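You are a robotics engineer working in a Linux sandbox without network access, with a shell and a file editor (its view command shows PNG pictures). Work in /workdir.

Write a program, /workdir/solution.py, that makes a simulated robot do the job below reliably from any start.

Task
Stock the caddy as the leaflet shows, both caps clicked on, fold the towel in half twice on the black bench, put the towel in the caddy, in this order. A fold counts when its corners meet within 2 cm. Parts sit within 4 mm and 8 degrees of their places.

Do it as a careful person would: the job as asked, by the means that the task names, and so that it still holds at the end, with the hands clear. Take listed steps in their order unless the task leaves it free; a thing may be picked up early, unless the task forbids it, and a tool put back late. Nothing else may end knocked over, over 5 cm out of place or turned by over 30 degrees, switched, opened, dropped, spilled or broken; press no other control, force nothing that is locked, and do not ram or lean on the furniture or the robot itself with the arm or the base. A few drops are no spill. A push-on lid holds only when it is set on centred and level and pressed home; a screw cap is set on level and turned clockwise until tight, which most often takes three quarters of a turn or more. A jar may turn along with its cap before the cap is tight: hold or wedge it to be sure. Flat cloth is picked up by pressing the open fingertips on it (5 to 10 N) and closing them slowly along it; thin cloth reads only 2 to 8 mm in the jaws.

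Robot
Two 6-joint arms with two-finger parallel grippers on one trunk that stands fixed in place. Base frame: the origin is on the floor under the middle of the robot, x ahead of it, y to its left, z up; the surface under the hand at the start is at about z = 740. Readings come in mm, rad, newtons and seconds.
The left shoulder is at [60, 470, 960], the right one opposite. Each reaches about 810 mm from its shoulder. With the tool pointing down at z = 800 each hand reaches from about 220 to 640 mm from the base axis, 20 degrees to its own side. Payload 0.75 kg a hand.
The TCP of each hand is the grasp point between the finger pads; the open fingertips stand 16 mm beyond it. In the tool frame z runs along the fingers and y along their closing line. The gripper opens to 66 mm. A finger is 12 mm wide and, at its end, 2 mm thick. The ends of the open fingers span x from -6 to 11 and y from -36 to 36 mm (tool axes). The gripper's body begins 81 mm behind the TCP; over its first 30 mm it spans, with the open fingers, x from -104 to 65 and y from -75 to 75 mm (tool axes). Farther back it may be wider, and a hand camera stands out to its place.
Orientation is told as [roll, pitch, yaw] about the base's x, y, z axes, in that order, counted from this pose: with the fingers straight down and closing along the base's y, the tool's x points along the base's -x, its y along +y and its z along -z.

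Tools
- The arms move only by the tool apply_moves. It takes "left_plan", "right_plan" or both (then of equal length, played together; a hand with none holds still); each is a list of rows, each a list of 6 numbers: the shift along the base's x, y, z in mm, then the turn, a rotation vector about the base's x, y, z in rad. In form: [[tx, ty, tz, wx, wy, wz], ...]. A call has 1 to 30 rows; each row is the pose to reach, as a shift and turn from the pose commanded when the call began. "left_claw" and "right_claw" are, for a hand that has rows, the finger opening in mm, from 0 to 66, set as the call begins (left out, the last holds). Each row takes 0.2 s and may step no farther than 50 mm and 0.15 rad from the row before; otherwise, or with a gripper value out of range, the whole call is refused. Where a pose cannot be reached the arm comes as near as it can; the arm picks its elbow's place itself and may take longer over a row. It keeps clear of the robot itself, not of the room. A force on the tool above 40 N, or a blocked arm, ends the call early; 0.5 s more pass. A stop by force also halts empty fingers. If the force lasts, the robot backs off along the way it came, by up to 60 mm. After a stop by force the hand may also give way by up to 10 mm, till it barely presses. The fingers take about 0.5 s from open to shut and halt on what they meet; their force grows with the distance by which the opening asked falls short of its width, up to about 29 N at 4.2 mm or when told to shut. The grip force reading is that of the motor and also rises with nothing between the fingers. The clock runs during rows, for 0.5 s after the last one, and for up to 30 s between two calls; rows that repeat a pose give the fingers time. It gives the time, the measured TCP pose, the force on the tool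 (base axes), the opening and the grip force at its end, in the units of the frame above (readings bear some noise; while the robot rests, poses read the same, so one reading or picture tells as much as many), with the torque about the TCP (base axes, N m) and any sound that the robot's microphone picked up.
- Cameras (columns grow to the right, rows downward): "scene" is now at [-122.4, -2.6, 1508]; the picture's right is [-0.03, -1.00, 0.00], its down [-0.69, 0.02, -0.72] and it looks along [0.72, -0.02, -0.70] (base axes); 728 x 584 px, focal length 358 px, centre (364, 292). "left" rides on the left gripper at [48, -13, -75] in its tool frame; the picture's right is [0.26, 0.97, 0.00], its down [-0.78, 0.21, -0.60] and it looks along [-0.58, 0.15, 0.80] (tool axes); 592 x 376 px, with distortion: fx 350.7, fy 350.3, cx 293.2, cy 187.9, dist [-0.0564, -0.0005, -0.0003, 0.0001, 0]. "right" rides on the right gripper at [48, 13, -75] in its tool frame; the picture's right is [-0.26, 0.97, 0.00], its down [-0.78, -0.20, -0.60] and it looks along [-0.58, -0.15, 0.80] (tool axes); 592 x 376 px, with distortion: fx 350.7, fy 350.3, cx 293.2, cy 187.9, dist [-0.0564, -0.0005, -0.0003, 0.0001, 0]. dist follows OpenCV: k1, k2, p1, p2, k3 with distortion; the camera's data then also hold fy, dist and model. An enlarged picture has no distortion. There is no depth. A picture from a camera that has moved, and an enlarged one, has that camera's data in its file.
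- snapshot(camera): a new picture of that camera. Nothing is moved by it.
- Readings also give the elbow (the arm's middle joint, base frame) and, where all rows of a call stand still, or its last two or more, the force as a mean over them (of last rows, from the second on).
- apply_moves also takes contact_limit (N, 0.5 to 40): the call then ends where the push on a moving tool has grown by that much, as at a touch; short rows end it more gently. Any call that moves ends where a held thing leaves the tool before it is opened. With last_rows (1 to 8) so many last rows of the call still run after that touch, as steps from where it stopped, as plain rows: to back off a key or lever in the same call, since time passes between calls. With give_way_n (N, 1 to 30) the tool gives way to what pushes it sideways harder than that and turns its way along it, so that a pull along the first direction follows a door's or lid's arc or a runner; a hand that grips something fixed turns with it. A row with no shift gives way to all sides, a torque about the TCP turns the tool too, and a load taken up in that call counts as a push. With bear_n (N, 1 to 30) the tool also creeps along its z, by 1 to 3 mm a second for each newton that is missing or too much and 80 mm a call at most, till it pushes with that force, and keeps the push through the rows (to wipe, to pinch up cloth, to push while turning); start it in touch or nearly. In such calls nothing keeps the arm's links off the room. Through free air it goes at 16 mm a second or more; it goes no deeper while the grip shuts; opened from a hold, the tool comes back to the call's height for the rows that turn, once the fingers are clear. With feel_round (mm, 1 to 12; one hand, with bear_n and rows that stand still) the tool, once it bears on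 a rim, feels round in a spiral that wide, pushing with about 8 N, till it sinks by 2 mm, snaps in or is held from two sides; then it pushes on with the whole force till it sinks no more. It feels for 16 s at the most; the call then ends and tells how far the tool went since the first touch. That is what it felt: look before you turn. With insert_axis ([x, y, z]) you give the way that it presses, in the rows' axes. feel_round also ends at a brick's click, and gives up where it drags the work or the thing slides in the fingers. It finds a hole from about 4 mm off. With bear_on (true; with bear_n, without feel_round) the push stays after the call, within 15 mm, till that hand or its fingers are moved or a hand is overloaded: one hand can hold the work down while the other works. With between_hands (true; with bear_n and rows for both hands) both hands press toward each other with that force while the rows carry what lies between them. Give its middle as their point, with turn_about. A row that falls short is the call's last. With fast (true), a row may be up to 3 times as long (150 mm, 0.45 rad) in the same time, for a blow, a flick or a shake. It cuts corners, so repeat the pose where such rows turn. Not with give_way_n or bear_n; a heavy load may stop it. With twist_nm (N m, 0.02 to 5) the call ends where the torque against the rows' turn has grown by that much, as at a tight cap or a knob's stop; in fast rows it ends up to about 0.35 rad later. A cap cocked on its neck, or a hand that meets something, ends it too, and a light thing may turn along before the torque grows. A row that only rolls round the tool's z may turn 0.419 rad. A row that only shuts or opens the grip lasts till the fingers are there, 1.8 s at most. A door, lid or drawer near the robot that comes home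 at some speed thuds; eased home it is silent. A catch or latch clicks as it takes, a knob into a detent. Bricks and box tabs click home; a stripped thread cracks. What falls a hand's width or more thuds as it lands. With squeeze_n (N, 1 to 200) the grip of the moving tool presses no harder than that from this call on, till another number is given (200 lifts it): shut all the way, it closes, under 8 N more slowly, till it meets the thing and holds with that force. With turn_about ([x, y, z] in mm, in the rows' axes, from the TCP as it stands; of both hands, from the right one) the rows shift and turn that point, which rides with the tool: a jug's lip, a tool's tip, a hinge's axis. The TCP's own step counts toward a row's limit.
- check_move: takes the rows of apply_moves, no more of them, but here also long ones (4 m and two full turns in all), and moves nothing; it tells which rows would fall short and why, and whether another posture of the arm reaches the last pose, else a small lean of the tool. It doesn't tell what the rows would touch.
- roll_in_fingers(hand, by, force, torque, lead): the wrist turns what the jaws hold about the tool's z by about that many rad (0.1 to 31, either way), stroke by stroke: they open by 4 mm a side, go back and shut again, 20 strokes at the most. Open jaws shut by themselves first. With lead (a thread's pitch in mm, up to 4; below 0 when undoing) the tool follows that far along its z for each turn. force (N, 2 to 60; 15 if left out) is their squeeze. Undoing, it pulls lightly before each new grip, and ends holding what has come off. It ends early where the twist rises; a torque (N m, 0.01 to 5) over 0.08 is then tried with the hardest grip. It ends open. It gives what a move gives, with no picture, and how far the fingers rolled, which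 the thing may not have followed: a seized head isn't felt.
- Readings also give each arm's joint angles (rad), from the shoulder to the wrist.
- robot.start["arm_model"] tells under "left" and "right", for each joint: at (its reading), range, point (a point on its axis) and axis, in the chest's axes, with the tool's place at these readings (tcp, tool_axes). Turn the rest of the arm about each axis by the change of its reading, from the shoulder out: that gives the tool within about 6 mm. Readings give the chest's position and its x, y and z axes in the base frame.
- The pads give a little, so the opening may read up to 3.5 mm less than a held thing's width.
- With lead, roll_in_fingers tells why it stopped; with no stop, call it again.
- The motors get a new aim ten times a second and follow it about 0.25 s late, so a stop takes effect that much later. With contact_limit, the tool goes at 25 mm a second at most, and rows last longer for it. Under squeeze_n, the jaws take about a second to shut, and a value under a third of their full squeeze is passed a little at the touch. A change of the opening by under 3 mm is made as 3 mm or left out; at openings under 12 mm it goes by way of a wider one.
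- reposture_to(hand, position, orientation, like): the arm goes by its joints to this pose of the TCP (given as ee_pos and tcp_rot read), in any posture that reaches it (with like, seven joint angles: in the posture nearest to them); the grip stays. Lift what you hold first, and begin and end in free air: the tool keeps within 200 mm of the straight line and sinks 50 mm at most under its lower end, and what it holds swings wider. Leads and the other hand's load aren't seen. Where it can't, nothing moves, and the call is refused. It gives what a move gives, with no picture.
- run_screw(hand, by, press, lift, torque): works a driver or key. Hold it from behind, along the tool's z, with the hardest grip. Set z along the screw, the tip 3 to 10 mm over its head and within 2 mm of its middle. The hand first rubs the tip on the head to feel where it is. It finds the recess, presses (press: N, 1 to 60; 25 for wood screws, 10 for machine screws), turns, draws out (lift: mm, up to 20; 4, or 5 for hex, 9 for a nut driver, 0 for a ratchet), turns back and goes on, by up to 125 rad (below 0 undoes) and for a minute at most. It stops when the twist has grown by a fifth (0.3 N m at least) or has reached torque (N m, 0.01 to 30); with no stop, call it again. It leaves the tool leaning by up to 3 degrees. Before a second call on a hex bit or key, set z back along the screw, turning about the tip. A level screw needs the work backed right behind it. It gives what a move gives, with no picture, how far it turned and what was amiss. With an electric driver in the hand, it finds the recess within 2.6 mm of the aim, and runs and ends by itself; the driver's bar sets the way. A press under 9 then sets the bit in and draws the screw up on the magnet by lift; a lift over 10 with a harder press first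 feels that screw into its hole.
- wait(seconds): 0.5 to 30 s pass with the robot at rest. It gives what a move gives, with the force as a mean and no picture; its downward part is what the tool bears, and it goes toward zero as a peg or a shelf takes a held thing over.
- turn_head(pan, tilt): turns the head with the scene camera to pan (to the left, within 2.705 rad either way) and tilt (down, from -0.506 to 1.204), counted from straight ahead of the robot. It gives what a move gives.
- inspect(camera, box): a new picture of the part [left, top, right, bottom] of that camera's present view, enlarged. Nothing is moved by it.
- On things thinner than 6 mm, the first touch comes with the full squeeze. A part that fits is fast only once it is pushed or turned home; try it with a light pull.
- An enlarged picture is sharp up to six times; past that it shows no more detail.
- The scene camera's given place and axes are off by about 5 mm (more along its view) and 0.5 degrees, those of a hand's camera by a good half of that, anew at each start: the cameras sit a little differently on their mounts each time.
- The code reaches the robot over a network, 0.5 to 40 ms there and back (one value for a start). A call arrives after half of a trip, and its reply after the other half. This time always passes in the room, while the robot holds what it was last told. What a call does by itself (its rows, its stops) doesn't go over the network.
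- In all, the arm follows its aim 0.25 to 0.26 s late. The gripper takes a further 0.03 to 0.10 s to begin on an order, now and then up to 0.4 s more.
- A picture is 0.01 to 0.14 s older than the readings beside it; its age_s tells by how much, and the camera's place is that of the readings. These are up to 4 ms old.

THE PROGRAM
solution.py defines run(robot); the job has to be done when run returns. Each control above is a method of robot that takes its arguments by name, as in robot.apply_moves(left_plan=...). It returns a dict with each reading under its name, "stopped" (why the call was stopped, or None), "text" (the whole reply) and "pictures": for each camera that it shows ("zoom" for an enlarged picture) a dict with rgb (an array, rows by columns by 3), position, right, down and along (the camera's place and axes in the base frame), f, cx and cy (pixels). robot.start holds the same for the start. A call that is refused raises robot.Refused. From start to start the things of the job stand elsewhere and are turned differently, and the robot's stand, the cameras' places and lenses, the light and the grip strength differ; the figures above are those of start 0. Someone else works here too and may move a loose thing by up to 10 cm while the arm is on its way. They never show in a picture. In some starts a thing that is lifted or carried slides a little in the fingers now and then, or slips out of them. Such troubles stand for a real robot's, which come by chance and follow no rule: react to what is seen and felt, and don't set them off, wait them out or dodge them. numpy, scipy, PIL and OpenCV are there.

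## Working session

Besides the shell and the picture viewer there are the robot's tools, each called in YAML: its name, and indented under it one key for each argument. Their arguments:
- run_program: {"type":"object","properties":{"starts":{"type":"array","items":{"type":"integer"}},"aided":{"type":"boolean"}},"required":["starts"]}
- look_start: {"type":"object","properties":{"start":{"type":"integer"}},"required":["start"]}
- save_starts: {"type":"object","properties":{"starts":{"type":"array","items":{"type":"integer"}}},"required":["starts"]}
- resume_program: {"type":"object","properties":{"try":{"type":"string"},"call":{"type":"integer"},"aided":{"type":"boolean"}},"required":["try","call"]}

Start 0 reads:
time_s: 0.0
left_ee_pos: [330.0, 712.6, 1035.9]
left_tcp_rot: [-0.016, 0.021, 0.002]
left_force: [-0.7, 0.2, 0.1]
left_ft_torque: [-0.07, 0.02, 0.0]
left_opening: 66.0
left_grip_force: 0.0
left_joint angles: [-0.73, 0.031, 0.0, 1.614, -0.003, 1.522, -0.728]
left_elbow: [111.0, 516.0, 1258.1]
right_ee_pos: [371.4, -189.7, 987.5]
right_tcp_rot: [-0.014, 0.016, 0.003]
right_force: [0.2, -0.5, 0.0]
right_ft_torque: [0.0, -0.02, 0.0]
right_opening: 66.0
right_grip_force: 0.1
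right_joint angles: [0.733, 0.234, 0.0, 1.506, 0.002, 1.422, 0.728]
right_elbow: [155.0, -385.1, 1238.0]
chest position: [0.1, 0.1, 960.0]
chest axes: [[1.0, 0.0, 0.0], [0.0, 1.0, 0.0], [0.0, 0.0, 1.0]]
head pan, tilt: [-0.031, 0.77]
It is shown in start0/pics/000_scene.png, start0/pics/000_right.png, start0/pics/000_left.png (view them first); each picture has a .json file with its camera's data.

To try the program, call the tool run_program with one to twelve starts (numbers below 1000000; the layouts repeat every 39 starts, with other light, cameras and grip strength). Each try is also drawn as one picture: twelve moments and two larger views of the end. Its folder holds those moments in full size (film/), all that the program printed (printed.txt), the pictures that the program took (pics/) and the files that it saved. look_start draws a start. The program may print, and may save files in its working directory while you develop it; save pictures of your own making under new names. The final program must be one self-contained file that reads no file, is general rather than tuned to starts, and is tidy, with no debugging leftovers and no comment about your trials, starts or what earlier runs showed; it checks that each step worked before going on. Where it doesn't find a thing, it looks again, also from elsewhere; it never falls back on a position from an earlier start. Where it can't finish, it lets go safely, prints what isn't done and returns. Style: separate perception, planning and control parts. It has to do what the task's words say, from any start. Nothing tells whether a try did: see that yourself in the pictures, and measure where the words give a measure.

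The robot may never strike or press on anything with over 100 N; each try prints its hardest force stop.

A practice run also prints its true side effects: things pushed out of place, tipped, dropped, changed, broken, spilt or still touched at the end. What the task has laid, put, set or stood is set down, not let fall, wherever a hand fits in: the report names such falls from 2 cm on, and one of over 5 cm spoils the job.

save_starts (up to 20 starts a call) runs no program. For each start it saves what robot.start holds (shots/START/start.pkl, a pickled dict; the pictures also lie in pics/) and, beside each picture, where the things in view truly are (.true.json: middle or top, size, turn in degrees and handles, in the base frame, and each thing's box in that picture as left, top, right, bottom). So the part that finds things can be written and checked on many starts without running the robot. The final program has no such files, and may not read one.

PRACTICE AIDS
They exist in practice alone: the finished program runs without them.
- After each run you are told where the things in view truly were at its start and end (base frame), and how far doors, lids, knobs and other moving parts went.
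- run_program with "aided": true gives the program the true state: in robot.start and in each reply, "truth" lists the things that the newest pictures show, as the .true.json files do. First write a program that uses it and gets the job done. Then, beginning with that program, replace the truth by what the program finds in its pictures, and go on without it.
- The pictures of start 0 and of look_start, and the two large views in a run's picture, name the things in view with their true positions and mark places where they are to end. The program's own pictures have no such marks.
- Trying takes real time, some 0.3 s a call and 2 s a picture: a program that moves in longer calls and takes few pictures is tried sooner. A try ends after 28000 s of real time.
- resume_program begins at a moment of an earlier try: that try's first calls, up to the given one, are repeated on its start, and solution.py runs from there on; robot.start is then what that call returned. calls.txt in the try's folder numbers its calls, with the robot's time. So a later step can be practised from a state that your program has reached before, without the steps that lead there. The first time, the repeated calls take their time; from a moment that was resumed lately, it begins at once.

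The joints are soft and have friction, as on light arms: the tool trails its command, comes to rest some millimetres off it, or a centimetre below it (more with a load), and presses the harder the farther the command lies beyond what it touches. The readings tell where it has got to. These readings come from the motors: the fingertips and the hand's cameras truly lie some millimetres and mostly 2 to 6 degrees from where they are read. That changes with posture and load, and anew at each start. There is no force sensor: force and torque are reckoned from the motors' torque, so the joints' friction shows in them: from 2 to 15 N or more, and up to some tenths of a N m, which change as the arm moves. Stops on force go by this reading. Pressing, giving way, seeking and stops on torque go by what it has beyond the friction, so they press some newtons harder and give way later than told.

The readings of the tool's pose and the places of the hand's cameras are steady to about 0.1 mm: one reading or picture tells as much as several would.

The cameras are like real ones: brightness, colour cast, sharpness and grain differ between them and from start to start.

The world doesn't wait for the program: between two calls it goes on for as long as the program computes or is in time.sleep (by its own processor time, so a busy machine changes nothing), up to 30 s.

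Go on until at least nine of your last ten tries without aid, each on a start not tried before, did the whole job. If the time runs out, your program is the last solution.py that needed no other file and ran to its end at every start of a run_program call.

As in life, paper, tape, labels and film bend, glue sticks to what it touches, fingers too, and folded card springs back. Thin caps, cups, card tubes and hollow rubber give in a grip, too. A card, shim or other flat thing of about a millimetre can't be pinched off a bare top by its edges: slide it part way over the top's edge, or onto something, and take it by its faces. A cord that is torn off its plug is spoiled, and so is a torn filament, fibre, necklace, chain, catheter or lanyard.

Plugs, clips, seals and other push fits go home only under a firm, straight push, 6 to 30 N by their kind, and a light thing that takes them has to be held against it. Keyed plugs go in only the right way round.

```bash
cd /workdir; ls -laR . | head -50; cat start0/pics/*.json; nproc; free -g; python3 -c "import cv2, numpy, scipy; print(cv2.__version__, numpy.__version__, scipy.__version__)"
```

```text
.:
total 16
drwxr-xr-x  4 agent agent 4096 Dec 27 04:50 .
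drwxr-xr-x 22 root  root  4096 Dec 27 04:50 ..
drwxr-xr-x  2 agent agent 4096 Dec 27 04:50 pics
drwxr-xr-x  3 agent agent 4096 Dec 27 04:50 start0

./pics:
total 8
drwxr-xr-x 2 agent agent 4096 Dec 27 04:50 .
drwxr-xr-x 4 agent agent 4096 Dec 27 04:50 ..

./start0:
total 12
drwxr-xr-x 3 agent agent 4096 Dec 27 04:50 .
drwxr-xr-x 4 agent agent 4096 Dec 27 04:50 ..
drwxr-xr-x 2 agent agent 4096 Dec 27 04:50 pics

./start0/pics:
total 1036
drwxr-xr-x 2 agent agent   4096 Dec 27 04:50 .
drwxr-xr-x 3 agent agent   4096 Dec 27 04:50 ..
-rw-r--r-- 1 agent agent    274 Jan  1  1970 000_left.json
-rw-r--r-- 1 agent agent 206580 Jan  1  1970 000_left.png
-rw-r--r-- 1 agent agent    278 Jan  1  1970 000_right.json
-rw-r--r-- 1 agent agent 288063 Jan  1  1970 000_right.png
-rw-r--r-- 1 agent agent    196 Jan  1  1970 000_scene.json
-rw-r--r-- 1 agent agent 540661 Jan  1  1970 000_scene.png
{"position": [283.8, 700.4, 1110.4], "right": [-0.2591, 0.9658, -0.0101], "down": [0.787, 0.2171, 0.5775], "along": [0.56, 0.1417, -0.8163], "f": 350.7, "cx": 293.2, "cy": 187.9, "fy": 350.3, "dist": [-0.0564, -0.0005, -0.0003, 0.0001, 0], "model": "radial", "age_s": 0.033}{"position": [323.5, -176.6, 1063.0], "right": [0.2512, 0.9678, -0.0175], "down": [0.7858, -0.1933, 0.5875], "along": [0.5651, -0.1614, -0.809], "f": 350.7, "cx": 293.2, "cy": 187.9, "fy": 350.3, "dist": [-0.0564, -0.0005, -0.0003, 0.0001, 0], "model": "radial", "age_s": 0.044}{"position": [-122.4, -2.6, 1508.0], "right": [-0.0309, -0.9995, 0.0], "down": [-0.695, 0.0215, -0.7187], "along": [0.7184, -0.0222, -0.6953], "f": 357.9, "cx": 364.0, "cy": 292.0, "age_s": 0.048}2
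               total        used        free      shared  buff/cache   available
Mem:               3           0           3           0           0           3
Swap:              0           0           0
4.12.0 2.3.5 1.16.1
```

View /workdir/start0/pics/000_scene.png

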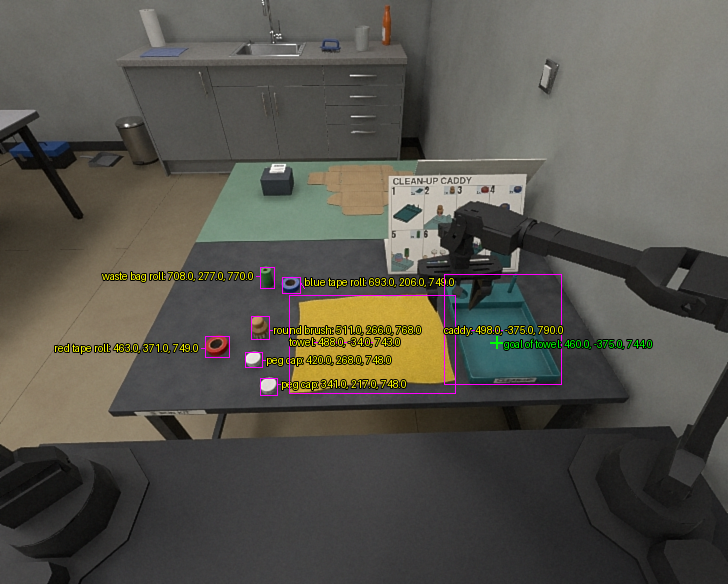

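View /workdir/start0/pics/000_right.png

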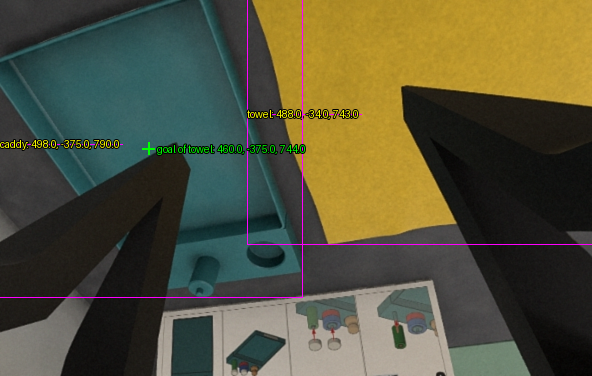

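View /workdir/start0/pics/000_left.png

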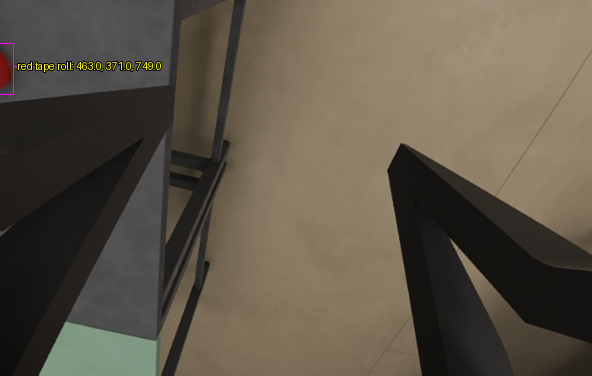

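save_starts:
  starts: [0,1,2,3,4,5,6,7,8,9,10,11,12,13,14,15,16,17,18,19]

```text
shots/0: start.pkl, pics/000_scene.true.json, pics/000_right.true.json, pics/000_left.true.json
shots/1: start.pkl, pics/000_scene.true.json, pics/000_right.true.json, pics/000_left.true.json
shots/2: start.pkl, pics/000_scene.true.json, pics/000_right.true.json, pics/000_left.true.json
shots/3: start.pkl, pics/000_scene.true.json, pics/000_right.true.json, pics/000_left.true.json
shots/4: start.pkl, pics/000_scene.true.json, pics/000_right.true.json, pics/000_left.true.json
shots/5: start.pkl, pics/000_scene.true.json, pics/000_right.true.json, pics/000_left.true.json
shots/6: start.pkl, pics/000_scene.true.json, pics/000_right.true.json, pics/000_left.true.json
shots/7: start.pkl, pics/000_scene.true.json, pics/000_right.true.json, pics/000_left.true.json
shots/8: start.pkl, pics/000_scene.true.json, pics/000_right.true.json, pics/000_left.true.json
shots/9: start.pkl, pics/000_scene.true.json, pics/000_right.true.json, pics/000_left.true.json
shots/10: start.pkl, pics/000_scene.true.json, pics/000_right.true.json, pics/000_left.true.json
shots/11: start.pkl, pics/000_scene.true.json, pics/000_right.true.json, pics/000_left.true.json
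shots/12: start.pkl, pics/000_scene.true.json, pics/000_right.true.json, pics/000_left.true.json
shots/13: start.pkl, pics/000_scene.true.json, pics/000_right.true.json, pics/000_left.true.json
shots/14: start.pkl, pics/000_scene.true.json, pics/000_right.true.json, pics/000_left.true.json
shots/15: start.pkl, pics/000_scene.true.json, pics/000_right.true.json, pics/000_left.true.json
shots/16: start.pkl, pics/000_scene.true.json, pics/000_right.true.json, pics/000_left.true.json
shots/17: start.pkl, pics/000_scene.true.json, pics/000_right.true.json, pics/000_left.true.json
shots/18: start.pkl, pics/000_scene.true.json, pics/000_right.true.json, pics/000_left.true.json
shots/19: start.pkl, pics/000_scene.true.json, pics/000_right.true.json, pics/000_left.true.json
```

look_start:
  start: 1

```text
time_s: 0.0
left_ee_pos: [329.3, 711.0, 978.0]
left_tcp_rot: [-0.017, 0.021, 0.004]
left_force: [0.3, -0.4, 0.1]
left_ft_torque: [0.04, -0.02, -0.02]
left_opening: 66.0
left_grip_force: 0.0
left_joint angles: [-0.73, 0.059, 0.0, 1.777, -0.002, 1.333, -0.726]
left_elbow: [117.9, 520.8, 1256.1]
right_ee_pos: [314.6, -161.2, 1028.2]
right_tcp_rot: [-0.016, 0.014, 0.005]
right_force: [-0.8, -0.6, 1.2]
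right_ft_torque: [0.0, -0.01, -0.04]
right_opening: 66.0
right_grip_force: 0.1
right_joint angles: [0.881, 0.155, 0.0, 1.48, 0.0, 1.529, 0.876]
right_elbow: [126.9, -389.0, 1246.9]
chest position: [-0.0, -0.0, 959.9]
chest axes: [[1.0, 0.0, 0.0], [0.0, 1.0, 0.0], [0.0, 0.0, 1.0]]
head pan, tilt: [-0.021, 0.796]
pictures: runs/002_start1/pics/000_scene.png, runs/002_start1/pics/000_right.png, runs/002_start1/pics/000_left.png
```

```bash
cd /workdir; ls -R shots/0 runs; cat shots/0/pics/000_scene.true.json; echo; python3 -c "
import pickle
s=pickle.load(open('shots/0/start.pkl','rb'))
def show(d,ind=0):
    for k,v in d.items():
        if isinstance(v,dict):
            print(' '*ind,k); show(v,ind+2)
        elif hasattr(v,'shape') and v.size>20: print(' '*ind,k,v.shape,v.dtype)
        else: print(' '*ind,k,repr(v))
show(s)
"
```

```text
runs:
002_start1

runs/002_start1:
pics

runs/002_start1/pics:
000_left.json
000_left.png
000_right.json
000_right.png
000_scene.json
000_scene.png

shots/0:
pics
start.pkl

shots/0/pics:
000_left.json
000_left.png
000_left.true.json
000_right.json
000_right.png
000_right.true.json
000_scene.json
000_scene.png
000_scene.true.json
{"time_s": 0.0, "things": [{"name": "round brush", "centre": [511.0, 266.0, 768.0], "size": [44.0, 44.0, 56.0], "yaw": -21.0, "tilt": 0, "foot_top_z": [740.0, 796.0], "box": [251, 316, 269, 339]}, {"name": "red tape roll", "centre": [463.0, 371.0, 749.0], "size": [52.0, 52.0, 19.0], "yaw": 154.0, "tilt": 0, "foot_top_z": [740.0, 759.0], "box": [205, 336, 229, 357]}, {"name": "blue tape roll", "centre": [693.0, 206.0, 749.0], "size": [52.0, 52.0, 19.0], "yaw": 159.0, "tilt": 0, "foot_top_z": [740.0, 759.0], "box": [282, 277, 300, 293]}, {"name": "waste bag roll", "centre": [708.0, 277.0, 770.0], "size": [31.0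, 31.0, 60.0], "yaw": 23.0, "tilt": 0, "foot_top_z": [740.0, 800.0], "box": [260, 267, 274, 288]}, {"name": "peg cap", "centre": [420.0, 268.0, 748.0], "size": [38.0, 38.0, 16.0], "yaw": 67.0, "tilt": 0, "foot_top_z": [740.0, 756.0], "box": [245, 352, 262, 367]}, {"name": "peg cap", "centre": [341.0, 217.0, 748.0], "size": [38.0, 38.0, 16.0], "yaw": -77.0, "tilt": 0, "foot_top_z": [740.0, 756.0], "box": [260, 378, 277, 395]}, {"name": "towel", "centre": [488.0, -34.0, 743.0], "corners": [[621.0, 173.0, 743.0], [324.0, 166.0, 743.0], [346.0, -235.0, 743.0], [643.0, -228.0, 743.0]], "top_z": 746.0, "own_corners": [[324.0, 166.0, 743.0], [346.0, -235.0, 743.0], [643.0, -228.0, 743.0], [621.0, 173.0, 743.0]], "lies_open": 1.0, "box": [289, 295, 455, 393]}, {"name": "black bench", "top": [614.0, -30.0, 740.0], "size": [638.0, 1210.0], "yaw": 0.0}, {"name": "caddy", "top": [460.0, -375.0, 744.0], "size": [200.0, 234.0], "yaw": -90.0}, {"name": "caddy", "centre": [498.0, -375.0, 790.0], "size": [216.0, 325.0, 100.0], "yaw": -90.0, "tilt": 0, "foot_top_z": [740.0, 840.0], "box": [444, 274, 561, 384]}]}
 stopped None
 text 'time_s: 0.0\nleft_ee_pos: [330.0, 712.6, 1035.9]\nleft_tcp_rot: [-0.016, 0.021, 0.002]\nleft_force: [-0.7, 0.2, 0.1]\nleft_ft_torque: [-0.07, 0.02, 0.0]\nleft_opening: 66.0\nleft_grip_force: 0.0\nleft_joint angles: [-0.73, 0.031, 0.0, 1.614, -0.003, 1.522, -0.728]\nleft_elbow: [111.0, 516.0, 1258.1]\nright_ee_pos: [371.4, -189.7, 987.5]\nright_tcp_rot: [-0.014, 0.016, 0.003]\nright_force: [0.2, -0.5, 0.0]\nright_ft_torque: [0.0, -0.02, 0.0]\nright_opening: 66.0\nright_grip_force: 0.1\nright_joint angles: [0.733, 0.234, 0.0, 1.506, 0.002, 1.422, 0.728]\nright_elbow: [155.0, -385.1, 1238.0]\nchest position: [0.1, 0.1, 960.0]\nchest axes: [[1.0, 0.0, 0.0], [0.0,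 1.0, 0.0], [0.0, 0.0, 1.0]]\nhead pan, tilt: [-0.031, 0.77]'
 time_s 0.0
 left_ee_pos [330.0, 712.6, 1035.9]
 left_tcp_rot [-0.016, 0.021, 0.002]
 left_force [-0.7, 0.2, 0.1]
 left_ft_torque [-0.07, 0.02, 0.0]
 left_opening 66.0
 left_grip_force 0.0
 left_joint angles [-0.73, 0.031, 0.0, 1.614, -0.003, 1.522, -0.728]
 left_elbow [111.0, 516.0, 1258.1]
 right_ee_pos [371.4, -189.7, 987.5]
 right_tcp_rot [-0.014, 0.016, 0.003]
 right_force [0.2, -0.5, 0.0]
 right_ft_torque [0.0, -0.02, 0.0]
 right_opening 66.0
 right_grip_force 0.1
 right_joint angles [0.733, 0.234, 0.0, 1.506, 0.002, 1.422, 0.728]
 right_elbow [155.0, -385.1, 1238.0]
 chest position [0.1, 0.1, 960.0]
 chest axes [[1.0, 0.0, 0.0], [0.0, 1.0, 0.0], [0.0, 0.0, 1.0]]
 head pan, tilt [-0.031, 0.77]
 pictures
   scene
     position array([-122.4,   -2.6, 1508. ])
     right array([-0.0309, -0.9995,  0.    ])
     down array([-0.695 ,  0.0215, -0.7187])
     along array([ 0.7184, -0.0222, -0.6953])
     f 357.9
     cx 364.0
     cy 292.0
     age_s 0.048
     rgb (584, 728, 3) uint8
   right
     position array([ 323.5, -176.6, 1063. ])
     right array([ 0.2512,  0.9678, -0.0175])
     down array([ 0.7858, -0.1933,  0.5875])
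     along array([ 0.5651, -0.1614, -0.809 ])
     f 350.7
     cx 293.2
     cy 187.9
     fy 350.3
     dist array([-0.0564, -0.0005, -0.0003,  0.0001,  0.    ])
     model 'radial'
     age_s 0.044
     rgb (376, 592, 3) uint8
   left
     position array([ 283.8,  700.4, 1110.4])
     right array([-0.2591,  0.9658, -0.0101])
     down array([0.787 , 0.2171, 0.5775])
     along array([ 0.56  ,  0.1417, -0.8163])
     f 350.7
     cx 293.2
     cy 187.9
     fy 350.3
     dist array([-0.0564, -0.0005, -0.0003,  0.0001,  0.    ])
     model 'radial'
     age_s 0.033
     rgb (376, 592, 3) uint8
 arm_model
   left
     at [-0.73025, 0.03176, 0.0, 1.61391, -0.00297, 1.5228, -0.7285]
     range [[-3.05433, 3.05433], [-1.81514, 1.22173], [0.0, 0.0], [0.03491, 3.10669], [-3.05433, 3.05433], [-1.8326, 2.19911], [-3.05433, 3.05433]]
     point [[60.0, 470.0, -48.1], [60.0, 470.0, 0.0], [60.0, 470.0, 0.0], [111.4, 516.0, 298.0], [260.0, 649.1, 283.0], [334.3, 715.6, 275.6], [332.0, 714.0, 170.8]]
     axis [[0.0, 0.0, -1.0], [-0.6671, 0.745, 0.0], [0.0, 0.0, 0.0], [-0.6671, 0.745, 0.0], [-0.7429, -0.6652, 0.0747], [-0.6669, 0.7451, 0.0029], [0.0219, 0.0157, 0.9996]]
     slides [False, False, False, False, False, False, False]
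     tcp [330.0, 712.5, 75.9]
     tool_axes [[-0.9998, -0.0022, 0.0211], [-0.0026, 0.9999, -0.0156], [-0.0211, -0.0157, -0.9997]]
   right
     at [0.73286, 0.23422, 0.0, 1.50657, 0.00087, 1.42297, 0.72763]
     range [[-3.05433, 3.05433], [-1.81514, 1.22173], [0.0, 0.0], [0.03491, 3.10669], [-3.05433, 3.05433], [-1.8326, 2.19911], [-3.05433, 3.05433]]
     point [[60.0, -470.0, -48.0], [60.0, -470.0, 0.0], [60.0, -470.0, 0.0], [154.8, -384.7, 278.0], [301.3, -252.8, 244.1], [374.6, -186.9, 227.2], [372.8, -188.3, 122.5]]
     axis [[0.0, 0.0, 1.0], [-0.6689, 0.7433, 0.0], [0.0, 0.0, 0.0], [-0.6689, 0.7433, 0.0], [0.7326, 0.6593, -0.1692], [-0.6688, 0.7434, 0.0009], [-0.0171, -0.0141, -0.9998]]
     slides [False, False, False, False, False, False, False]
     tcp [371.3, -189.7, 27.5]
     tool_axes [[-0.9999, -0.0041, 0.0163], [-0.0043, 0.9999, -0.014], [-0.0163, -0.0141, -0.9998]]
```

save_starts:
  starts: [20,21,22,23,24,25,26,27,28,29,30,31,32,33,34,35,36,37,38,39]

```text
shots/20: start.pkl, pics/000_scene.true.json, pics/000_right.true.json, pics/000_left.true.json
shots/21: start.pkl, pics/000_scene.true.json, pics/000_right.true.json, pics/000_left.true.json
shots/22: start.pkl, pics/000_scene.true.json, pics/000_right.true.json, pics/000_left.true.json
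shots/23: start.pkl, pics/000_scene.true.json, pics/000_right.true.json, pics/000_left.true.json
shots/24: start.pkl, pics/000_scene.true.json, pics/000_right.true.json, pics/000_left.true.json
shots/25: start.pkl, pics/000_scene.true.json, pics/000_right.true.json, pics/000_left.true.json
shots/26: start.pkl, pics/000_scene.true.json, pics/000_right.true.json, pics/000_left.true.json
shots/27: start.pkl, pics/000_scene.true.json, pics/000_right.true.json, pics/000_left.true.json
shots/28: start.pkl, pics/000_scene.true.json, pics/000_right.true.json, pics/000_left.true.json
shots/29: start.pkl, pics/000_scene.true.json, pics/000_right.true.json, pics/000_left.true.json
shots/30: start.pkl, pics/000_scene.true.json, pics/000_right.true.json, pics/000_left.true.json
shots/31: start.pkl, pics/000_scene.true.json, pics/000_right.true.json, pics/000_left.true.json
shots/32: start.pkl, pics/000_scene.true.json, pics/000_right.true.json, pics/000_left.true.json
shots/33: start.pkl, pics/000_scene.true.json, pics/000_right.true.json, pics/000_left.true.json
shots/34: start.pkl, pics/000_scene.true.json, pics/000_right.true.json, pics/000_left.true.json
shots/35: start.pkl, pics/000_scene.true.json, pics/000_right.true.json, pics/000_left.true.json
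shots/36: start.pkl, pics/000_scene.true.json, pics/000_right.true.json, pics/000_left.true.json
shots/37: start.pkl, pics/000_scene.true.json, pics/000_right.true.json, pics/000_left.true.json
shots/38: start.pkl, pics/000_scene.true.json, pics/000_right.true.json, pics/000_left.true.json
shots/39: start.pkl, pics/000_scene.true.json, pics/000_right.true.json, pics/000_left.true.json
```

```bash
cd /workdir; mkdir -p tmp; cat > tmp/mont.py <<'E'
import pickle, numpy as np, cv2, json
for g in range(4):
    ims=[]
    for s in range(g*10,g*10+10):
        st=pickle.load(open(f'shots/{s}/start.pkl','rb'))
        im=st['pictures']['scene']['rgb'][130:470,60:680,::-1].copy()
        cv2.putText(im,str(s),(5,25),0,0.9,(0,0,255),2)
        ims.append(im)
    ims+= [ims[0]*0]*2
    M=np.vstack([np.hstack(ims[i*3:i*3+3]) for i in range(4)])
    cv2.imwrite(f'tmp/m{g}.png',M)
for s in range(40):
    t=json.load(open(f'shots/{s}/pics/000_scene.true.json'))
    print(s, end=' ')
    for th in t['things']:
        n=th['name']
        if n=='towel':
            c=np.array(th['own_corners']); print('TOWEL',th['centre'],np.linalg.norm(c[1]-c[0]).round(),np.linalg.norm(c[2]-c[1]).round(),np.degrees(np.arctan2(*(c[1]-c[0])[1::-1])).round(),end=' | ')
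        elif 'top' in th: print(n,th['top'],th['size'],th['yaw'],end=' | ')
        elif n=='caddy': print(th['size'],end='')
        else: print(n[:5],[int(x) for x in th['centre'][:2]],end=' | ')
    print()
E
python3 tmp/mont.py
```

```text
0 round [511, 266] | red t [463, 371] | blue  [693, 206] | waste [708, 277] | peg c [420, 268] | peg c [341, 217] | TOWEL [488.0, -34.0, 743.0] 402.0 297.0 -87.0 | black bench [614.0, -30.0, 740.0] [638.0, 1210.0] 0.0 | caddy [460.0, -375.0, 744.0] [200.0, 234.0] -90.0 | [216.0, 325.0, 100.0]
1 round [244, 275] | red t [540, 407] | blue  [335, 242] | waste [310, 405] | peg c [614, 235] | peg c [620, 350] | TOWEL [419.0, -24.0, 743.0] 402.0 297.0 -92.0 | black bench [514.0, -30.0, 740.0] [638.0, 1210.0] 0.0 | caddy [360.0, -375.0, 744.0] [200.0, 234.0] -90.0 | [216.0, 325.0, 100.0]
2 round [382, 295] | red t [591, 273] | blue  [672, 181] | waste [428, 358] | peg c [426, 180] | peg c [278, 208] | TOWEL [439.0, -71.0, 743.0] 403.0 297.0 -90.0 | black bench [564.0, -80.0, 740.0] [638.0, 1210.0] 0.0 | caddy [410.0, -425.0, 744.0] [200.0, 234.0] -90.0 | [216.0, 325.0, 100.0]
3 round [304, 242] | red t [310, 378] | blue  [644, 268] | waste [240, 462] | peg c [223, 308] | peg c [552, 327] | TOWEL [369.0, -27.0, 743.0] 403.0 297.0 -95.0 | black bench [514.0, -30.0, 740.0] [638.0, 1210.0] 0.0 | caddy [360.0, -375.0, 744.0] [200.0, 234.0] -90.0 | [216.0, 325.0, 100.0]
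4 round [471, 322] | red t [421, 470] | blue  [600, 222] | waste [391, 329] | peg c [412, 219] | peg c [508, 414] | TOWEL [516.0, -36.0, 743.0] 402.0 297.0 -91.0 | black bench [614.0, -30.0, 740.0] [638.0, 1210.0] 0.0 | caddy [460.0, -375.0, 744.0] [200.0, 234.0] -90.0 | 
5 round [433, 255] | red t [422, 408] | blue  [577, 226] | waste [779, 289] | peg c [588, 330] | peg c [361, 313] | TOWEL [470.0, 30.0, 743.0] 402.0 296.0 -90.0 | black bench [614.0, -30.0, 740.0] [638.0, 1210.0] 0.0 | caddy [460.0, -375.0, 744.0] [200.0, 234.0] -90.0 | 
6 round [699, 375] | red t [469, 461] | blue  [371, 435] | waste [388, 283] | peg c [521, 365] | peg c [519, 273] | TOWEL [546.0, 5.0, 743.0] 402.0 297.0 -90.0 | black bench [664.0, -30.0, 740.0] [638.0, 1210.0] 0.0 | caddy [510.0, -375.0, 744.0] [200.0, 234.0] -90.0 | 
7 round [363, 401] | red t [701, 186] | blue  [361, 303] | waste [656, 446] | peg c [533, 293] | peg c [378, 218] | TOWEL [523.0, -32.0, 743.0] 403.0 297.0 -93.0 | black bench [614.0, -30.0, 740.0] [638.0, 1210.0] 0.0 | caddy [460.0, -375.0, 744.0] [200.0, 234.0] -90.0 | [216.0, 325.0, 100.0]
8 round [308, 346] | red t [541, 210] | blue  [349, 269] | waste [520, 353] | peg c [341, 163] | peg c [448, 408] | TOWEL [477.0, -72.0, 743.0] 398.0 297.0 -97.0 | black bench [564.0, -80.0, 740.0] [638.0, 1210.0] 0.0 | caddy [410.0, -425.0, 744.0] [200.0, 234.0] -90.0 | 
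9 round [609, 299] | red t [354, 438] | blue  [387, 243] | waste [280, 439] | peg c [248, 339] | peg c [434, 389] | TOWEL [452.0, -9.0, 743.0] 402.0 297.0 -88.0 | black bench [514.0, -30.0, 740.0] [638.0, 1210.0] 0.0 | caddy [360.0, -375.0, 744.0] [200.0, 234.0] -90.0 | [216.0, 325.0, 100.0]
10 round [334, 305] | red t [563, 255] | blue  [454, 272] | waste [415, 454] | peg c [431, 372] | peg c [471, 193] | TOWEL [421.0, -90.0, 743.0] 402.0 297.0 -91.0 | black bench [564.0, -80.0, 740.0] [638.0, 1210.0] 0.0 | caddy [410.0, -425.0, 744.0] [200.0, 234.0] -90.0 | [216.0, 325.0, 100.0]leafl [761, -337] | 
11 round [400, 376] | red t [377, 259] | blue  [570, 386] | waste [460, 214] | peg c [480, 300] | peg c [492, 386] | TOWEL [501.0, -31.0, 743.0] 402.0 297.0 -87.0 | black bench [614.0, -30.0, 740.0] [638.0, 1210.0] 0.0 | caddy [460.0, -375.0, 744.0] [200.0, 234.0] -90.0 | 
12 round [458, 405] | red t [364, 427] | blue  [367, 337] | waste [699, 206] | peg c [619, 348] | peg c [559, 253] | TOWEL [540.0, -32.0, 743.0] 402.0 297.0 -87.0 | black bench [614.0, -30.0, 740.0] [638.0, 1210.0] 0.0 | caddy [460.0, -375.0, 744.0] [200.0, 234.0] -90.0 | [216.0, 325.0, 100.0]
13 round [354, 318] | red t [528, 365] | blue  [441, 251] | waste [555, 252] | peg c [453, 355] | peg c [334, 238] | TOWEL [512.0, -27.0, 743.0] 402.0 298.0 -95.0 | black bench [614.0, -30.0, 740.0] [638.0, 1210.0] 0.0 | caddy [460.0, -375.0, 744.0] [200.0, 234.0] -90.0 | [216.0, 325.0, 100.0]
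14 round [488, 400] | red t [432, 273] | blue  [345, 325] | waste [616, 442] | peg c [678, 197] | peg c [422, 397] | TOWEL [401.0, -3.0, 743.0] 402.0 297.0 -90.0 | black bench [564.0, -30.0, 740.0] [638.0, 1210.0] 0.0 | caddy [410.0, -375.0, 744.0] [200.0, 234.0] -90.0 | [216.0, 325.0, 100.0]
15 round [697, 350] | red t [594, 323] | blue  [426, 238] | waste [565, 233] | peg c [333, 224] | peg c [680, 186] | TOWEL [467.0, -38.0, 743.0] 402.0 297.0 -88.0 | black bench [614.0, -30.0, 740.0] [638.0, 1210.0] 0.0 | caddy [460.0, -375.0, 744.0] [200.0, 234.0] -90.0 | [216.0, 325.0, 100.0]
16 round [694, 175] | red t [450, 475] | blue  [530, 311] | waste [553, 225] | peg c [576, 393] | peg c [345, 274] | TOWEL [458.0, -44.0, 743.0] 402.0 297.0 -88.0 | black bench [564.0, -30.0, 740.0] [638.0, 1210.0] 0.0 | caddy [410.0, -375.0, 744.0] [200.0, 234.0] -90.0 | [216.0, 325.0, 100.0]
17 round [530, 409] | red t [734, 240] | blue  [470, 252] | waste [643, 308] | peg c [344, 235] | peg c [554, 213] | TOWEL [498.0, -37.0, 743.0] 403.0 297.0 -90.0 | black bench [614.0, -30.0, 740.0] [638.0, 1210.0] 0.0 | caddy [460.0, -375.0, 744.0] [200.0, 234.0] -90.0 | [216.0, 325.0, 100.0]
18 round [349, 470] | red t [593, 269] | blue  [245, 227] | waste [318, 216] | peg c [566, 190] | peg c [321, 313] | TOWEL [389.0, -21.0, 743.0] 403.0 297.0 -90.0 | black bench [514.0, -30.0, 740.0] [638.0, 1210.0] 0.0 | caddy [360.0, -375.0, 744.0] [200.0, 234.0] -90.0 | [216.0, 325.0, 100.0]leafl [721, -337] | 
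19 round [304, 379] | red t [377, 408] | blue  [523, 238] | waste [711, 417] | peg c [576, 339] | peg c [504, 373] | TOWEL [476.0, -37.0, 743.0] 403.0 297.0 -94.0 | black bench [564.0, -30.0, 740.0] [638.0, 1210.0] 0.0 | caddy [410.0, -375.0, 744.0] [200.0, 234.0] -90.0 | [216.0, 325.0, 100.0]
20 round [444, 320] | red t [432, 480] | blue  [709, 334] | waste [377, 349] | peg c [552, 262] | peg c [415, 239] | TOWEL [504.0, -8.0, 743.0] 402.0 297.0 -92.0 | black bench [614.0, -30.0, 740.0] [638.0, 1210.0] 0.0 | caddy [460.0, -375.0, 744.0] [200.0, 234.0] -90.0 | [216.0, 325.0, 100.0]
21 round [326, 361] | red t [272, 240] | blue  [500, 319] | waste [521, 221] | peg c [697, 287] | peg c [636, 211] | TOWEL [431.0, -33.0, 743.0] 402.0 298.0 -92.0 | black bench [564.0, -30.0, 740.0] [638.0, 1210.0] 0.0 | caddy [410.0, -375.0, 744.0] [200.0, 234.0] -90.0 | [216.0, 325.0, 100.0]
22 round [423, 231] | red t [308, 250] | blue  [674, 166] | waste [429, 372] | peg c [504, 214] | peg c [359, 356] | TOWEL [427.0, -97.0, 743.0] 402.0 296.0 -91.0 | black bench [564.0, -80.0, 740.0] [638.0, 1210.0] 0.0 | caddy [410.0, -425.0, 744.0] [200.0, 234.0] -90.0 | [216.0, 325.0, 100.0]leafl [727, -348] | 
23 round [291, 258] | red t [744, 230] | blue  [450, 245] | waste [440, 438] | peg c [629, 247] | peg c [562, 209] | TOWEL [432.0, -39.0, 743.0] 402.0 298.0 -94.0 | black bench [564.0, -30.0, 740.0] [638.0, 1210.0] 0.0 | caddy [410.0, -375.0, 744.0] [200.0, 234.0] -90.0 | [216.0, 325.0, 100.0]
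24 round [567, 232] | red t [506, 330] | blue  [345, 360] | waste [491, 457] | peg c [345, 238] | peg c [652, 282] | TOWEL [512.0, -27.0, 743.0] 402.0 297.0 -90.0 | black bench [614.0, -30.0, 740.0] [638.0, 1210.0] 0.0 | caddy [460.0, -375.0, 744.0] [200.0, 234.0] -90.0 | [216.0, 325.0, 100.0]
25 round [351, 306] | red t [502, 402] | blue  [710, 199] | waste [342, 386] | peg c [579, 289] | peg c [304, 463] | TOWEL [454.0, -32.0, 743.0] 402.0 297.0 -87.0 | black bench [564.0, -30.0, 740.0] [638.0, 1210.0] 0.0 | caddy [410.0, -375.0, 744.0] [200.0, 234.0] -90.0 | 
26 round [318, 218] | red t [491, 274] | blue  [490, 405] | waste [422, 269] | peg c [316, 344] | peg c [550, 197] | TOWEL [427.0, -93.0, 743.0] 402.0 297.0 -90.0 | black bench [564.0, -80.0, 740.0] [638.0, 1210.0] 0.0 | caddy [410.0, -425.0, 744.0] [200.0, 234.0] -90.0 | 
27 round [417, 453] | red t [681, 152] | blue  [342, 334] | waste [481, 223] | peg c [618, 357] | peg c [593, 235] | TOWEL [470.0, -26.0, 743.0] 402.0 297.0 -93.0 | black bench [614.0, -30.0, 740.0] [638.0, 1210.0] 0.0 | caddy [460.0, -375.0, 744.0] [200.0, 234.0] -90.0 | 
28 round [439, 344] | red t [672, 236] | blue  [485, 221] | waste [741, 383] | peg c [572, 304] | peg c [514, 405] | TOWEL [467.0, -41.0, 743.0] 402.0 297.0 -92.0 | black bench [614.0, -30.0, 740.0] [638.0, 1210.0] 0.0 | caddy [460.0, -375.0, 744.0] [200.0, 234.0] -90.0 | 
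29 round [705, 365] | red t [392, 317] | blue  [491, 342] | waste [706, 205] | peg c [445, 459] | peg c [409, 246] | TOWEL [528.0, -31.0, 743.0] 402.0 296.0 -91.0 | black bench [664.0, -30.0, 740.0] [638.0, 1210.0] 0.0 | caddy [510.0, -375.0, 744.0] [200.0, 234.0] -90.0 | 
30 round [310, 410] | red t [675, 265] | blue  [539, 311] | waste [588, 238] | peg c [346, 257] | peg c [390, 355] | TOWEL [406.0, -28.0, 743.0] 402.0 297.0 -90.0 | black bench [564.0, -30.0, 740.0] [638.0, 1210.0] 0.0 | caddy [410.0, -375.0, 744.0] [200.0, 234.0] -90.0 | [216.0, 325.0, 100.0]
31 round [652, 402] | red t [551, 393] | blue  [382, 229] | waste [349, 314] | peg c [482, 258] | peg c [561, 256] | TOWEL [480.0, -36.0, 743.0] 402.0 297.0 -86.0 | black bench [614.0, -30.0, 740.0] [638.0, 1210.0] 0.0 | caddy [460.0, -375.0, 744.0] [200.0, 234.0] -90.0 | 
32 round [355, 300] | red t [240, 232] | blue  [441, 380] | waste [404, 223] | peg c [359, 405] | peg c [583, 207] | TOWEL [393.0, -95.0, 743.0] 402.0 297.0 -90.0 | black bench [514.0, -80.0, 740.0] [638.0, 1210.0] 0.0 | caddy [360.0, -425.0, 744.0] [200.0, 234.0] -90.0 | [216.0, 325.0, 100.0]
33 round [547, 324] | red t [457, 328] | blue  [458, 230] | waste [285, 375] | peg c [377, 254] | peg c [537, 445] | TOWEL [406.0, -43.0, 743.0] 402.0 297.0 -92.0 | black bench [564.0, -30.0, 740.0] [638.0, 1210.0] 0.0 | caddy [410.0, -375.0, 744.0] [200.0, 234.0] -90.0 | [216.0, 325.0, 100.0]
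34 round [500, 294] | red t [638, 403] | blue  [360, 279] | waste [434, 408] | peg c [473, 209] | peg c [618, 276] | TOWEL [468.0, -17.0, 743.0] 402.0 298.0 -93.0 | black bench [614.0, -30.0, 740.0] [638.0, 1210.0] 0.0 | caddy [460.0, -375.0, 744.0] [200.0, 234.0] -90.0 | 
35 round [440, 243] | red t [451, 503] | blue  [672, 306] | waste [494, 333] | peg c [352, 290] | peg c [697, 161] | TOWEL [529.0, 14.0, 743.0] 402.0 297.0 -88.0 | black bench [614.0, -30.0, 740.0] [638.0, 1210.0] 0.0 | caddy [460.0, -375.0, 744.0] [200.0, 234.0] -90.0 | [216.0, 325.0, 100.0]
36 round [288, 407] | red t [334, 327] | blue  [329, 232] | waste [440, 351] | peg c [672, 186] | peg c [258, 285] | TOWEL [375.0, -35.0, 743.0] 402.0 297.0 -88.0 | black bench [514.0, -30.0, 740.0] [638.0, 1210.0] 0.0 | caddy [360.0, -375.0, 744.0] [200.0, 234.0] -90.0 | [216.0, 325.0, 100.0]
37 round [358, 423] | red t [572, 416] | blue  [478, 237] | waste [501, 487] | peg c [356, 302] | peg c [563, 286] | TOWEL [516.0, -44.0, 743.0] 402.0 297.0 -90.0 | black bench [614.0, -30.0, 740.0] [638.0, 1210.0] 0.0 | caddy [460.0, -375.0, 744.0] [200.0, 234.0] -90.0 | [216.0, 325.0, 100.0]
38 round [323, 252] | red t [356, 358] | blue  [456, 348] | waste [408, 265] | peg c [475, 168] | peg c [553, 228] | TOWEL [419.0, -76.0, 743.0] 402.0 298.0 -85.0 | black bench [564.0, -80.0, 740.0] [638.0, 1210.0] 0.0 | caddy [410.0, -425.0, 744.0] [200.0, 234.0] -90.0 | [216.0, 325.0, 100.0]
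39 round [511, 266] | red t [463, 371] | blue  [693, 206] | waste [708, 277] | peg c [420, 268] | peg c [341, 217] | TOWEL [488.0, -34.0, 743.0] 402.0 297.0 -87.0 | black bench [614.0, -30.0, 740.0] [638.0, 1210.0] 0.0 | caddy [460.0, -375.0, 744.0] [200.0, 234.0] -90.0 | [216.0, 325.0, 100.0]
```

View /workdir/tmp/m0.png

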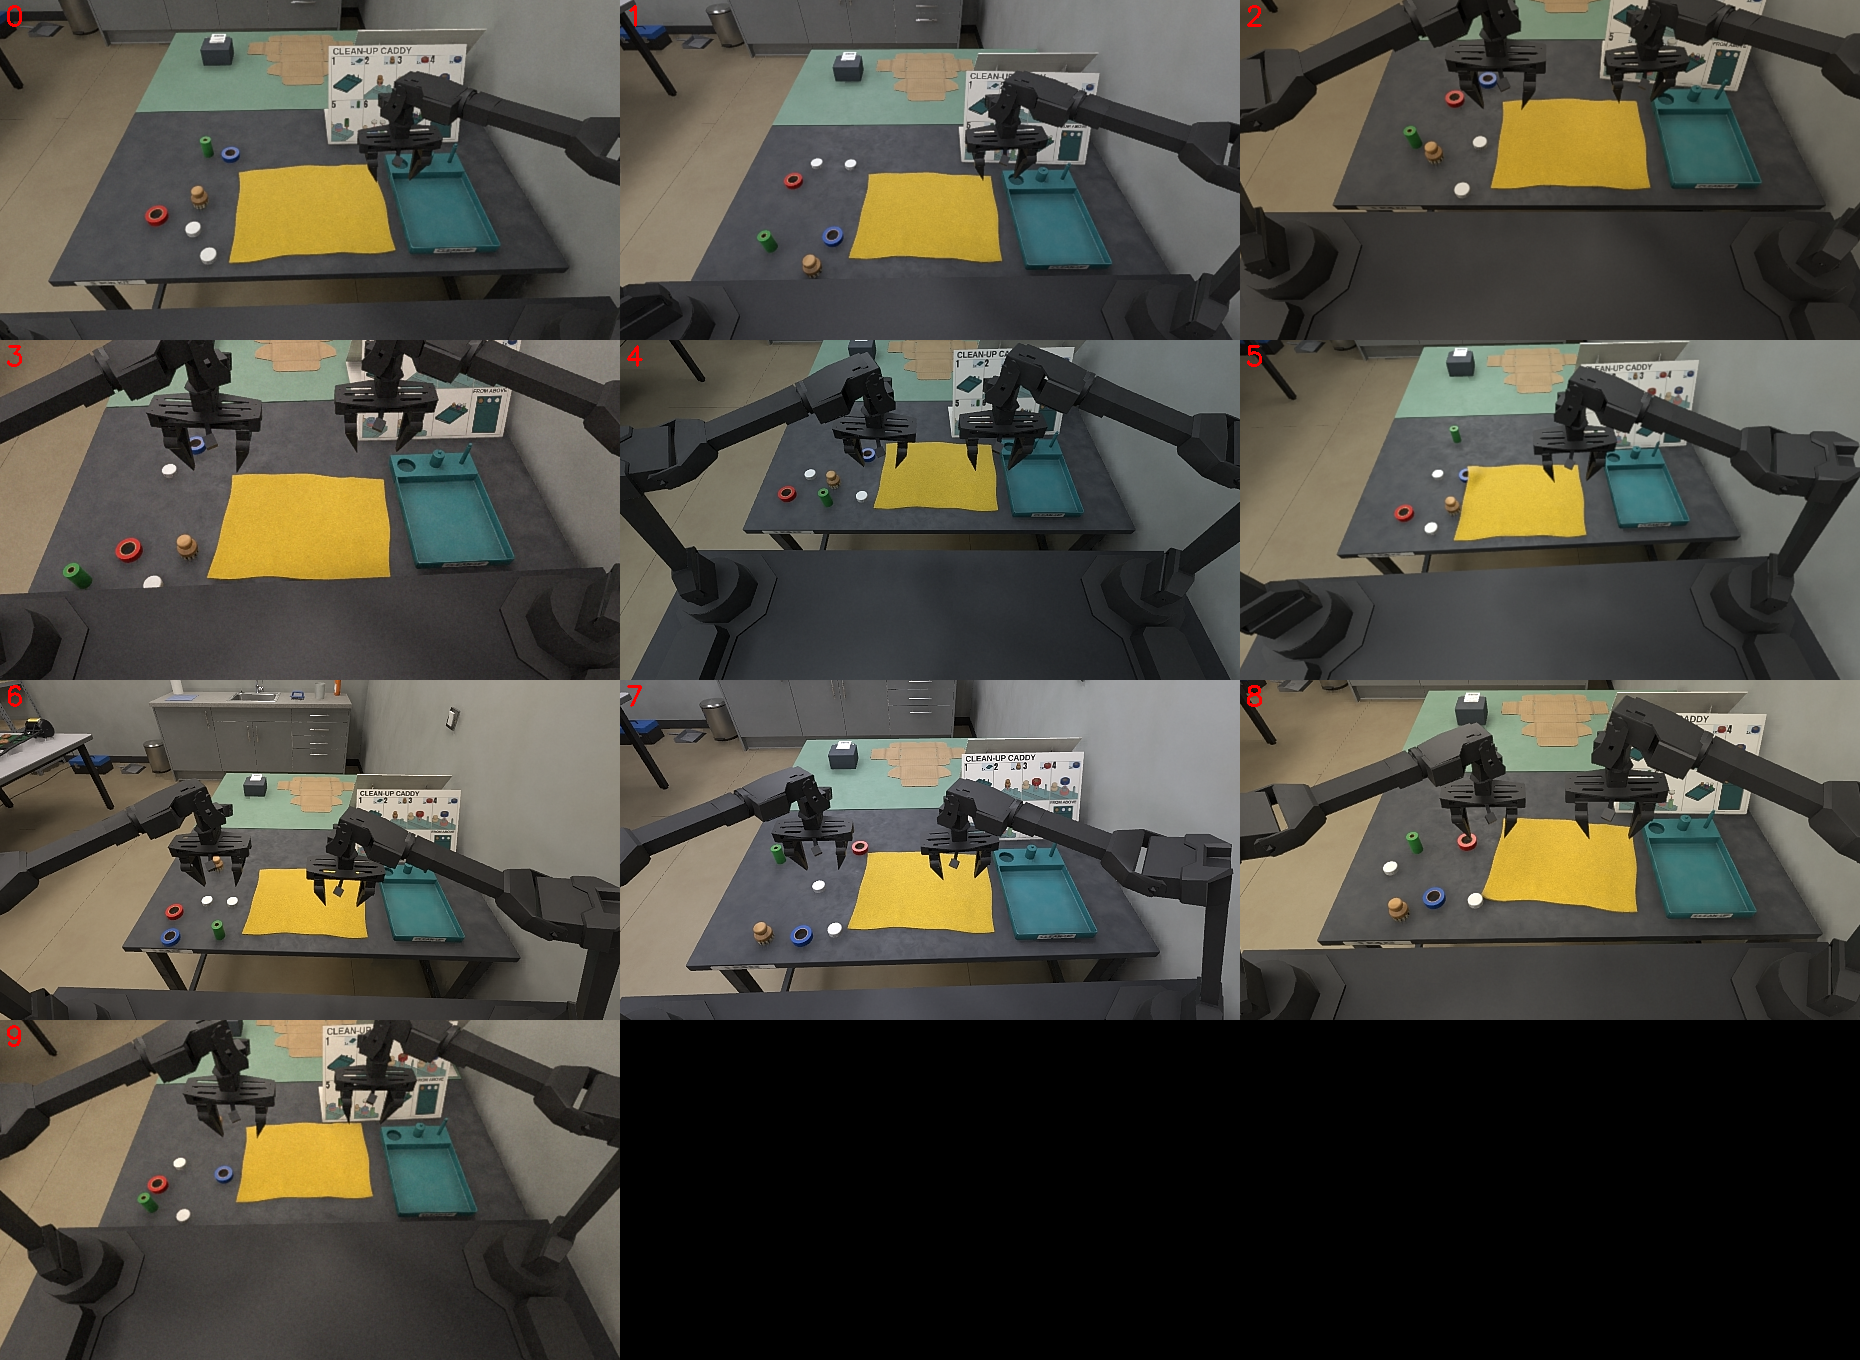

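```bash
cd /workdir; cat > solution.py <<'E'
import numpy as np, cv2
def run(robot):
    s=robot.start
    print([k for k in s])
    print(s.get('truth'))
    print([m for m in dir(robot) if not m.startswith('_')])
    r=robot.reposture_to(hand='right',position=[330,-700,1030],orientation=[0,0,0])
    print(r['text'])
    print([k for k in r])
    r=robot.snapshot(camera='scene')
    print(r['text']); print([k for k in r])
    for box in ([380,165,540,285],[385,180,465,235],[455,180,535,235],[385,225,465,280],[455,225,535,280],[435,265,565,390],[435,265,535,315],[195,255,325,400]):
        r=robot.inspect(camera='scene',box=box)
        p=r['pictures']
        print(r['text'],{k:{a:(b.shape if a=='rgb' else b) for a,b in v.items()} for k,v in p.items()})
    r=robot.apply_moves(left_plan=[[0,-30,0,0,0,0]])
    print(r['text']); print([k for k in r]); print(r['pictures'].keys())
    r=robot.check_move(left_plan=[[200,-700,-200,0,0,0],[400,-900,-200,0,0,0]])
    print(r)
E
```

```text
(no output)
```

run_program:
  starts: [0]
  aided: true

```text
start 0: the program ran to its end; ended at 3 s after 12 calls; force stops 0; side effects: none; picture: runs/004_start0/film.png
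truly, at the start (base frame, mm): round brush middle [511.0, 266.0, 768.0], turned -21.0 degrees; red tape roll middle [463.0, 371.0, 749.0], turned 154.0 degrees; blue tape roll middle [693.0, 206.0, 749.0], turned 159.0 degrees; waste bag roll middle [708.0, 277.0, 770.0], turned 23.0 degrees; peg cap middle [420.0, 268.0, 748.0], turned 67.0 degrees; peg cap middle [341.0, 217.0, 748.0], turned -77.0 degrees; towel middle [488.0, -34.0, 743.0], its own corners [[324.0, 166.0, 743.0], [346.0, -235.0, 743.0], [643.0, -228.0, 743.0], [621.0, 173.0, 743.0]], 100% lying open; black bench top [614.0, -30.0, 740.0], turned 0.0 degrees; caddy top [460.0, -375.0, 744.0], turned -90.0 degrees; caddy middle [498.0, -375.0, 790.0], turned -90.0 degrees
truly, at the end (base frame, mm): round brush middle [511.0, 266.0, 768.0], turned -21.0 degrees; red tape roll middle [463.0, 371.0, 749.0], turned 154.0 degrees; blue tape roll middle [693.0, 206.0, 749.0], turned 159.0 degrees; waste bag roll middle [708.0, 277.0, 770.0], turned 23.0 degrees; peg cap middle [420.0, 268.0, 748.0], turned 67.0 degrees; peg cap middle [341.0, 217.0, 748.0], turned -77.0 degrees; towel middle [488.0, -34.0, 743.0], its own corners [[324.0, 166.0, 743.0], [346.0, -235.0, 743.0], [643.0, -228.0, 743.0], [621.0, 173.0, 743.0]], 100% lying open; black bench top [614.0, -30.0, 740.0], turned 0.0 degrees; caddy top [460.0, -375.0, 744.0], turned -90.0 degrees; caddy middle [498.0, -375.0, 790.0], turned -90.0 degrees
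8.0]
left joints allow a turn about the tool's z of: [2.269, -3.665]
chest position: [0.1, 0.2, 960.0]
chest axes: [[1.0, 0.0, 0.0], [0.0, 1.0, -0.0001], [0.0, 0.0001, 1.0]]
head pan, tilt: [-0.031, 0.77]
stops so far: 1
['stopped', 'text', 'time_s', 'left_ee_pos', 'left_tcp_rot', 'left_force', 'left_ft_torque', 'left_opening', 'left_grip_force', 'left_joint angles', 'left_elbow', 'right_ee_pos', 'right_tcp_rot', 'right_force', 'right_ft_torque', 'right_opening', 'right_grip_force', 'right_joint angles', 'right_elbow', "left joints allow a turn about the tool's z of", 'chest position', 'chest axes', 'head pan, tilt', 'stops so far', 'truth', 'pictures']
dict_keys([])
{'stopped': None, 'text': 'left hand would fall short: row 1, 2 (row 1: the arm is stretched; short by 101.0 mm and 0.0 rad; no clear posture reaches the last pose from here)', 'left hand would fall short': 'row 1, 2 (row 1: the arm is stretched; short by 101.0 mm and 0.0 rad; no clear posture reaches the last pose from here)', 'truth': [{'name': 'round brush', 'centre': [511.0, 266.0, 768.0], 'size': [44.0, 44.0, 56.0], 'yaw': -21.0, 'tilt': 0, 'foot_top_z': [740.0, 796.0]}, {'name': 'red tape roll', 'centre': [463.0, 371.0, 749.0], 'size': [52.0, 52.0, 19.0], 'yaw': 154.0, 'tilt': 0, 'foot_top_z': [740.0, 759.0]}, {'name': 'blue tape roll', 'centre': [693.0, 206.0, 749.0], 'size': [52.0, 52.0, 19.0], 'yaw': 159.0, 'tilt': 0, 'foot_top_z': [740.0, 759.0]}, {'name': 'waste bag roll', 'centre': [708.0, 277.0, 770.0], 'size': [31.0, 31.0, 60.0], 'yaw': 23.0, 'tilt': 0, 'foot_top_z': [740.0, 800.0]}, {'name': 'peg cap', 'centre': [420.0, 268.0, 748.0], 'size': [38.0, 38.0, 16.0], 'yaw': 67.0, 'tilt': 0, 'foot_top_z': [740.0, 756.0]}, {'name': 'peg cap', 'centre': [341.0, 217.0, 748.0], 'size': [38.0, 38.0, 16.0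], 'yaw': -77.0, 'tilt': 0, 'foot_top_z': [740.0, 756.0]}, {'name': 'towel', 'centre': [488.0, -34.0, 743.0], 'corners': [[621.0, 173.0, 743.0], [324.0, 166.0, 743.0], [346.0, -235.0, 743.0], [643.0, -228.0, 743.0]], 'top_z': 746.0, 'own_corners': [[324.0, 166.0, 743.0], [346.0, -235.0, 743.0], [643.0, -228.0, 743.0], [621.0, 173.0, 743.0]], 'lies_open': 1.0}, {'name': 'black bench', 'top': [614.0, -30.0, 740.0], 'size': [638.0, 1210.0], 'yaw': 0.0}, {'name': 'caddy', 'top': [460.0, -375.0, 744.0], 'size': [200.0, 234.0], 'yaw': -90.0}, {'name': 'caddy', 'centre': [498.0, -375.0, 790.0], 'size': [216.0, 325.0, 100.0], 'yaw': -90.0, 'tilt': 0, 'foot_top_z': [740.0, 840.0]}], 'pictures': {}}
```

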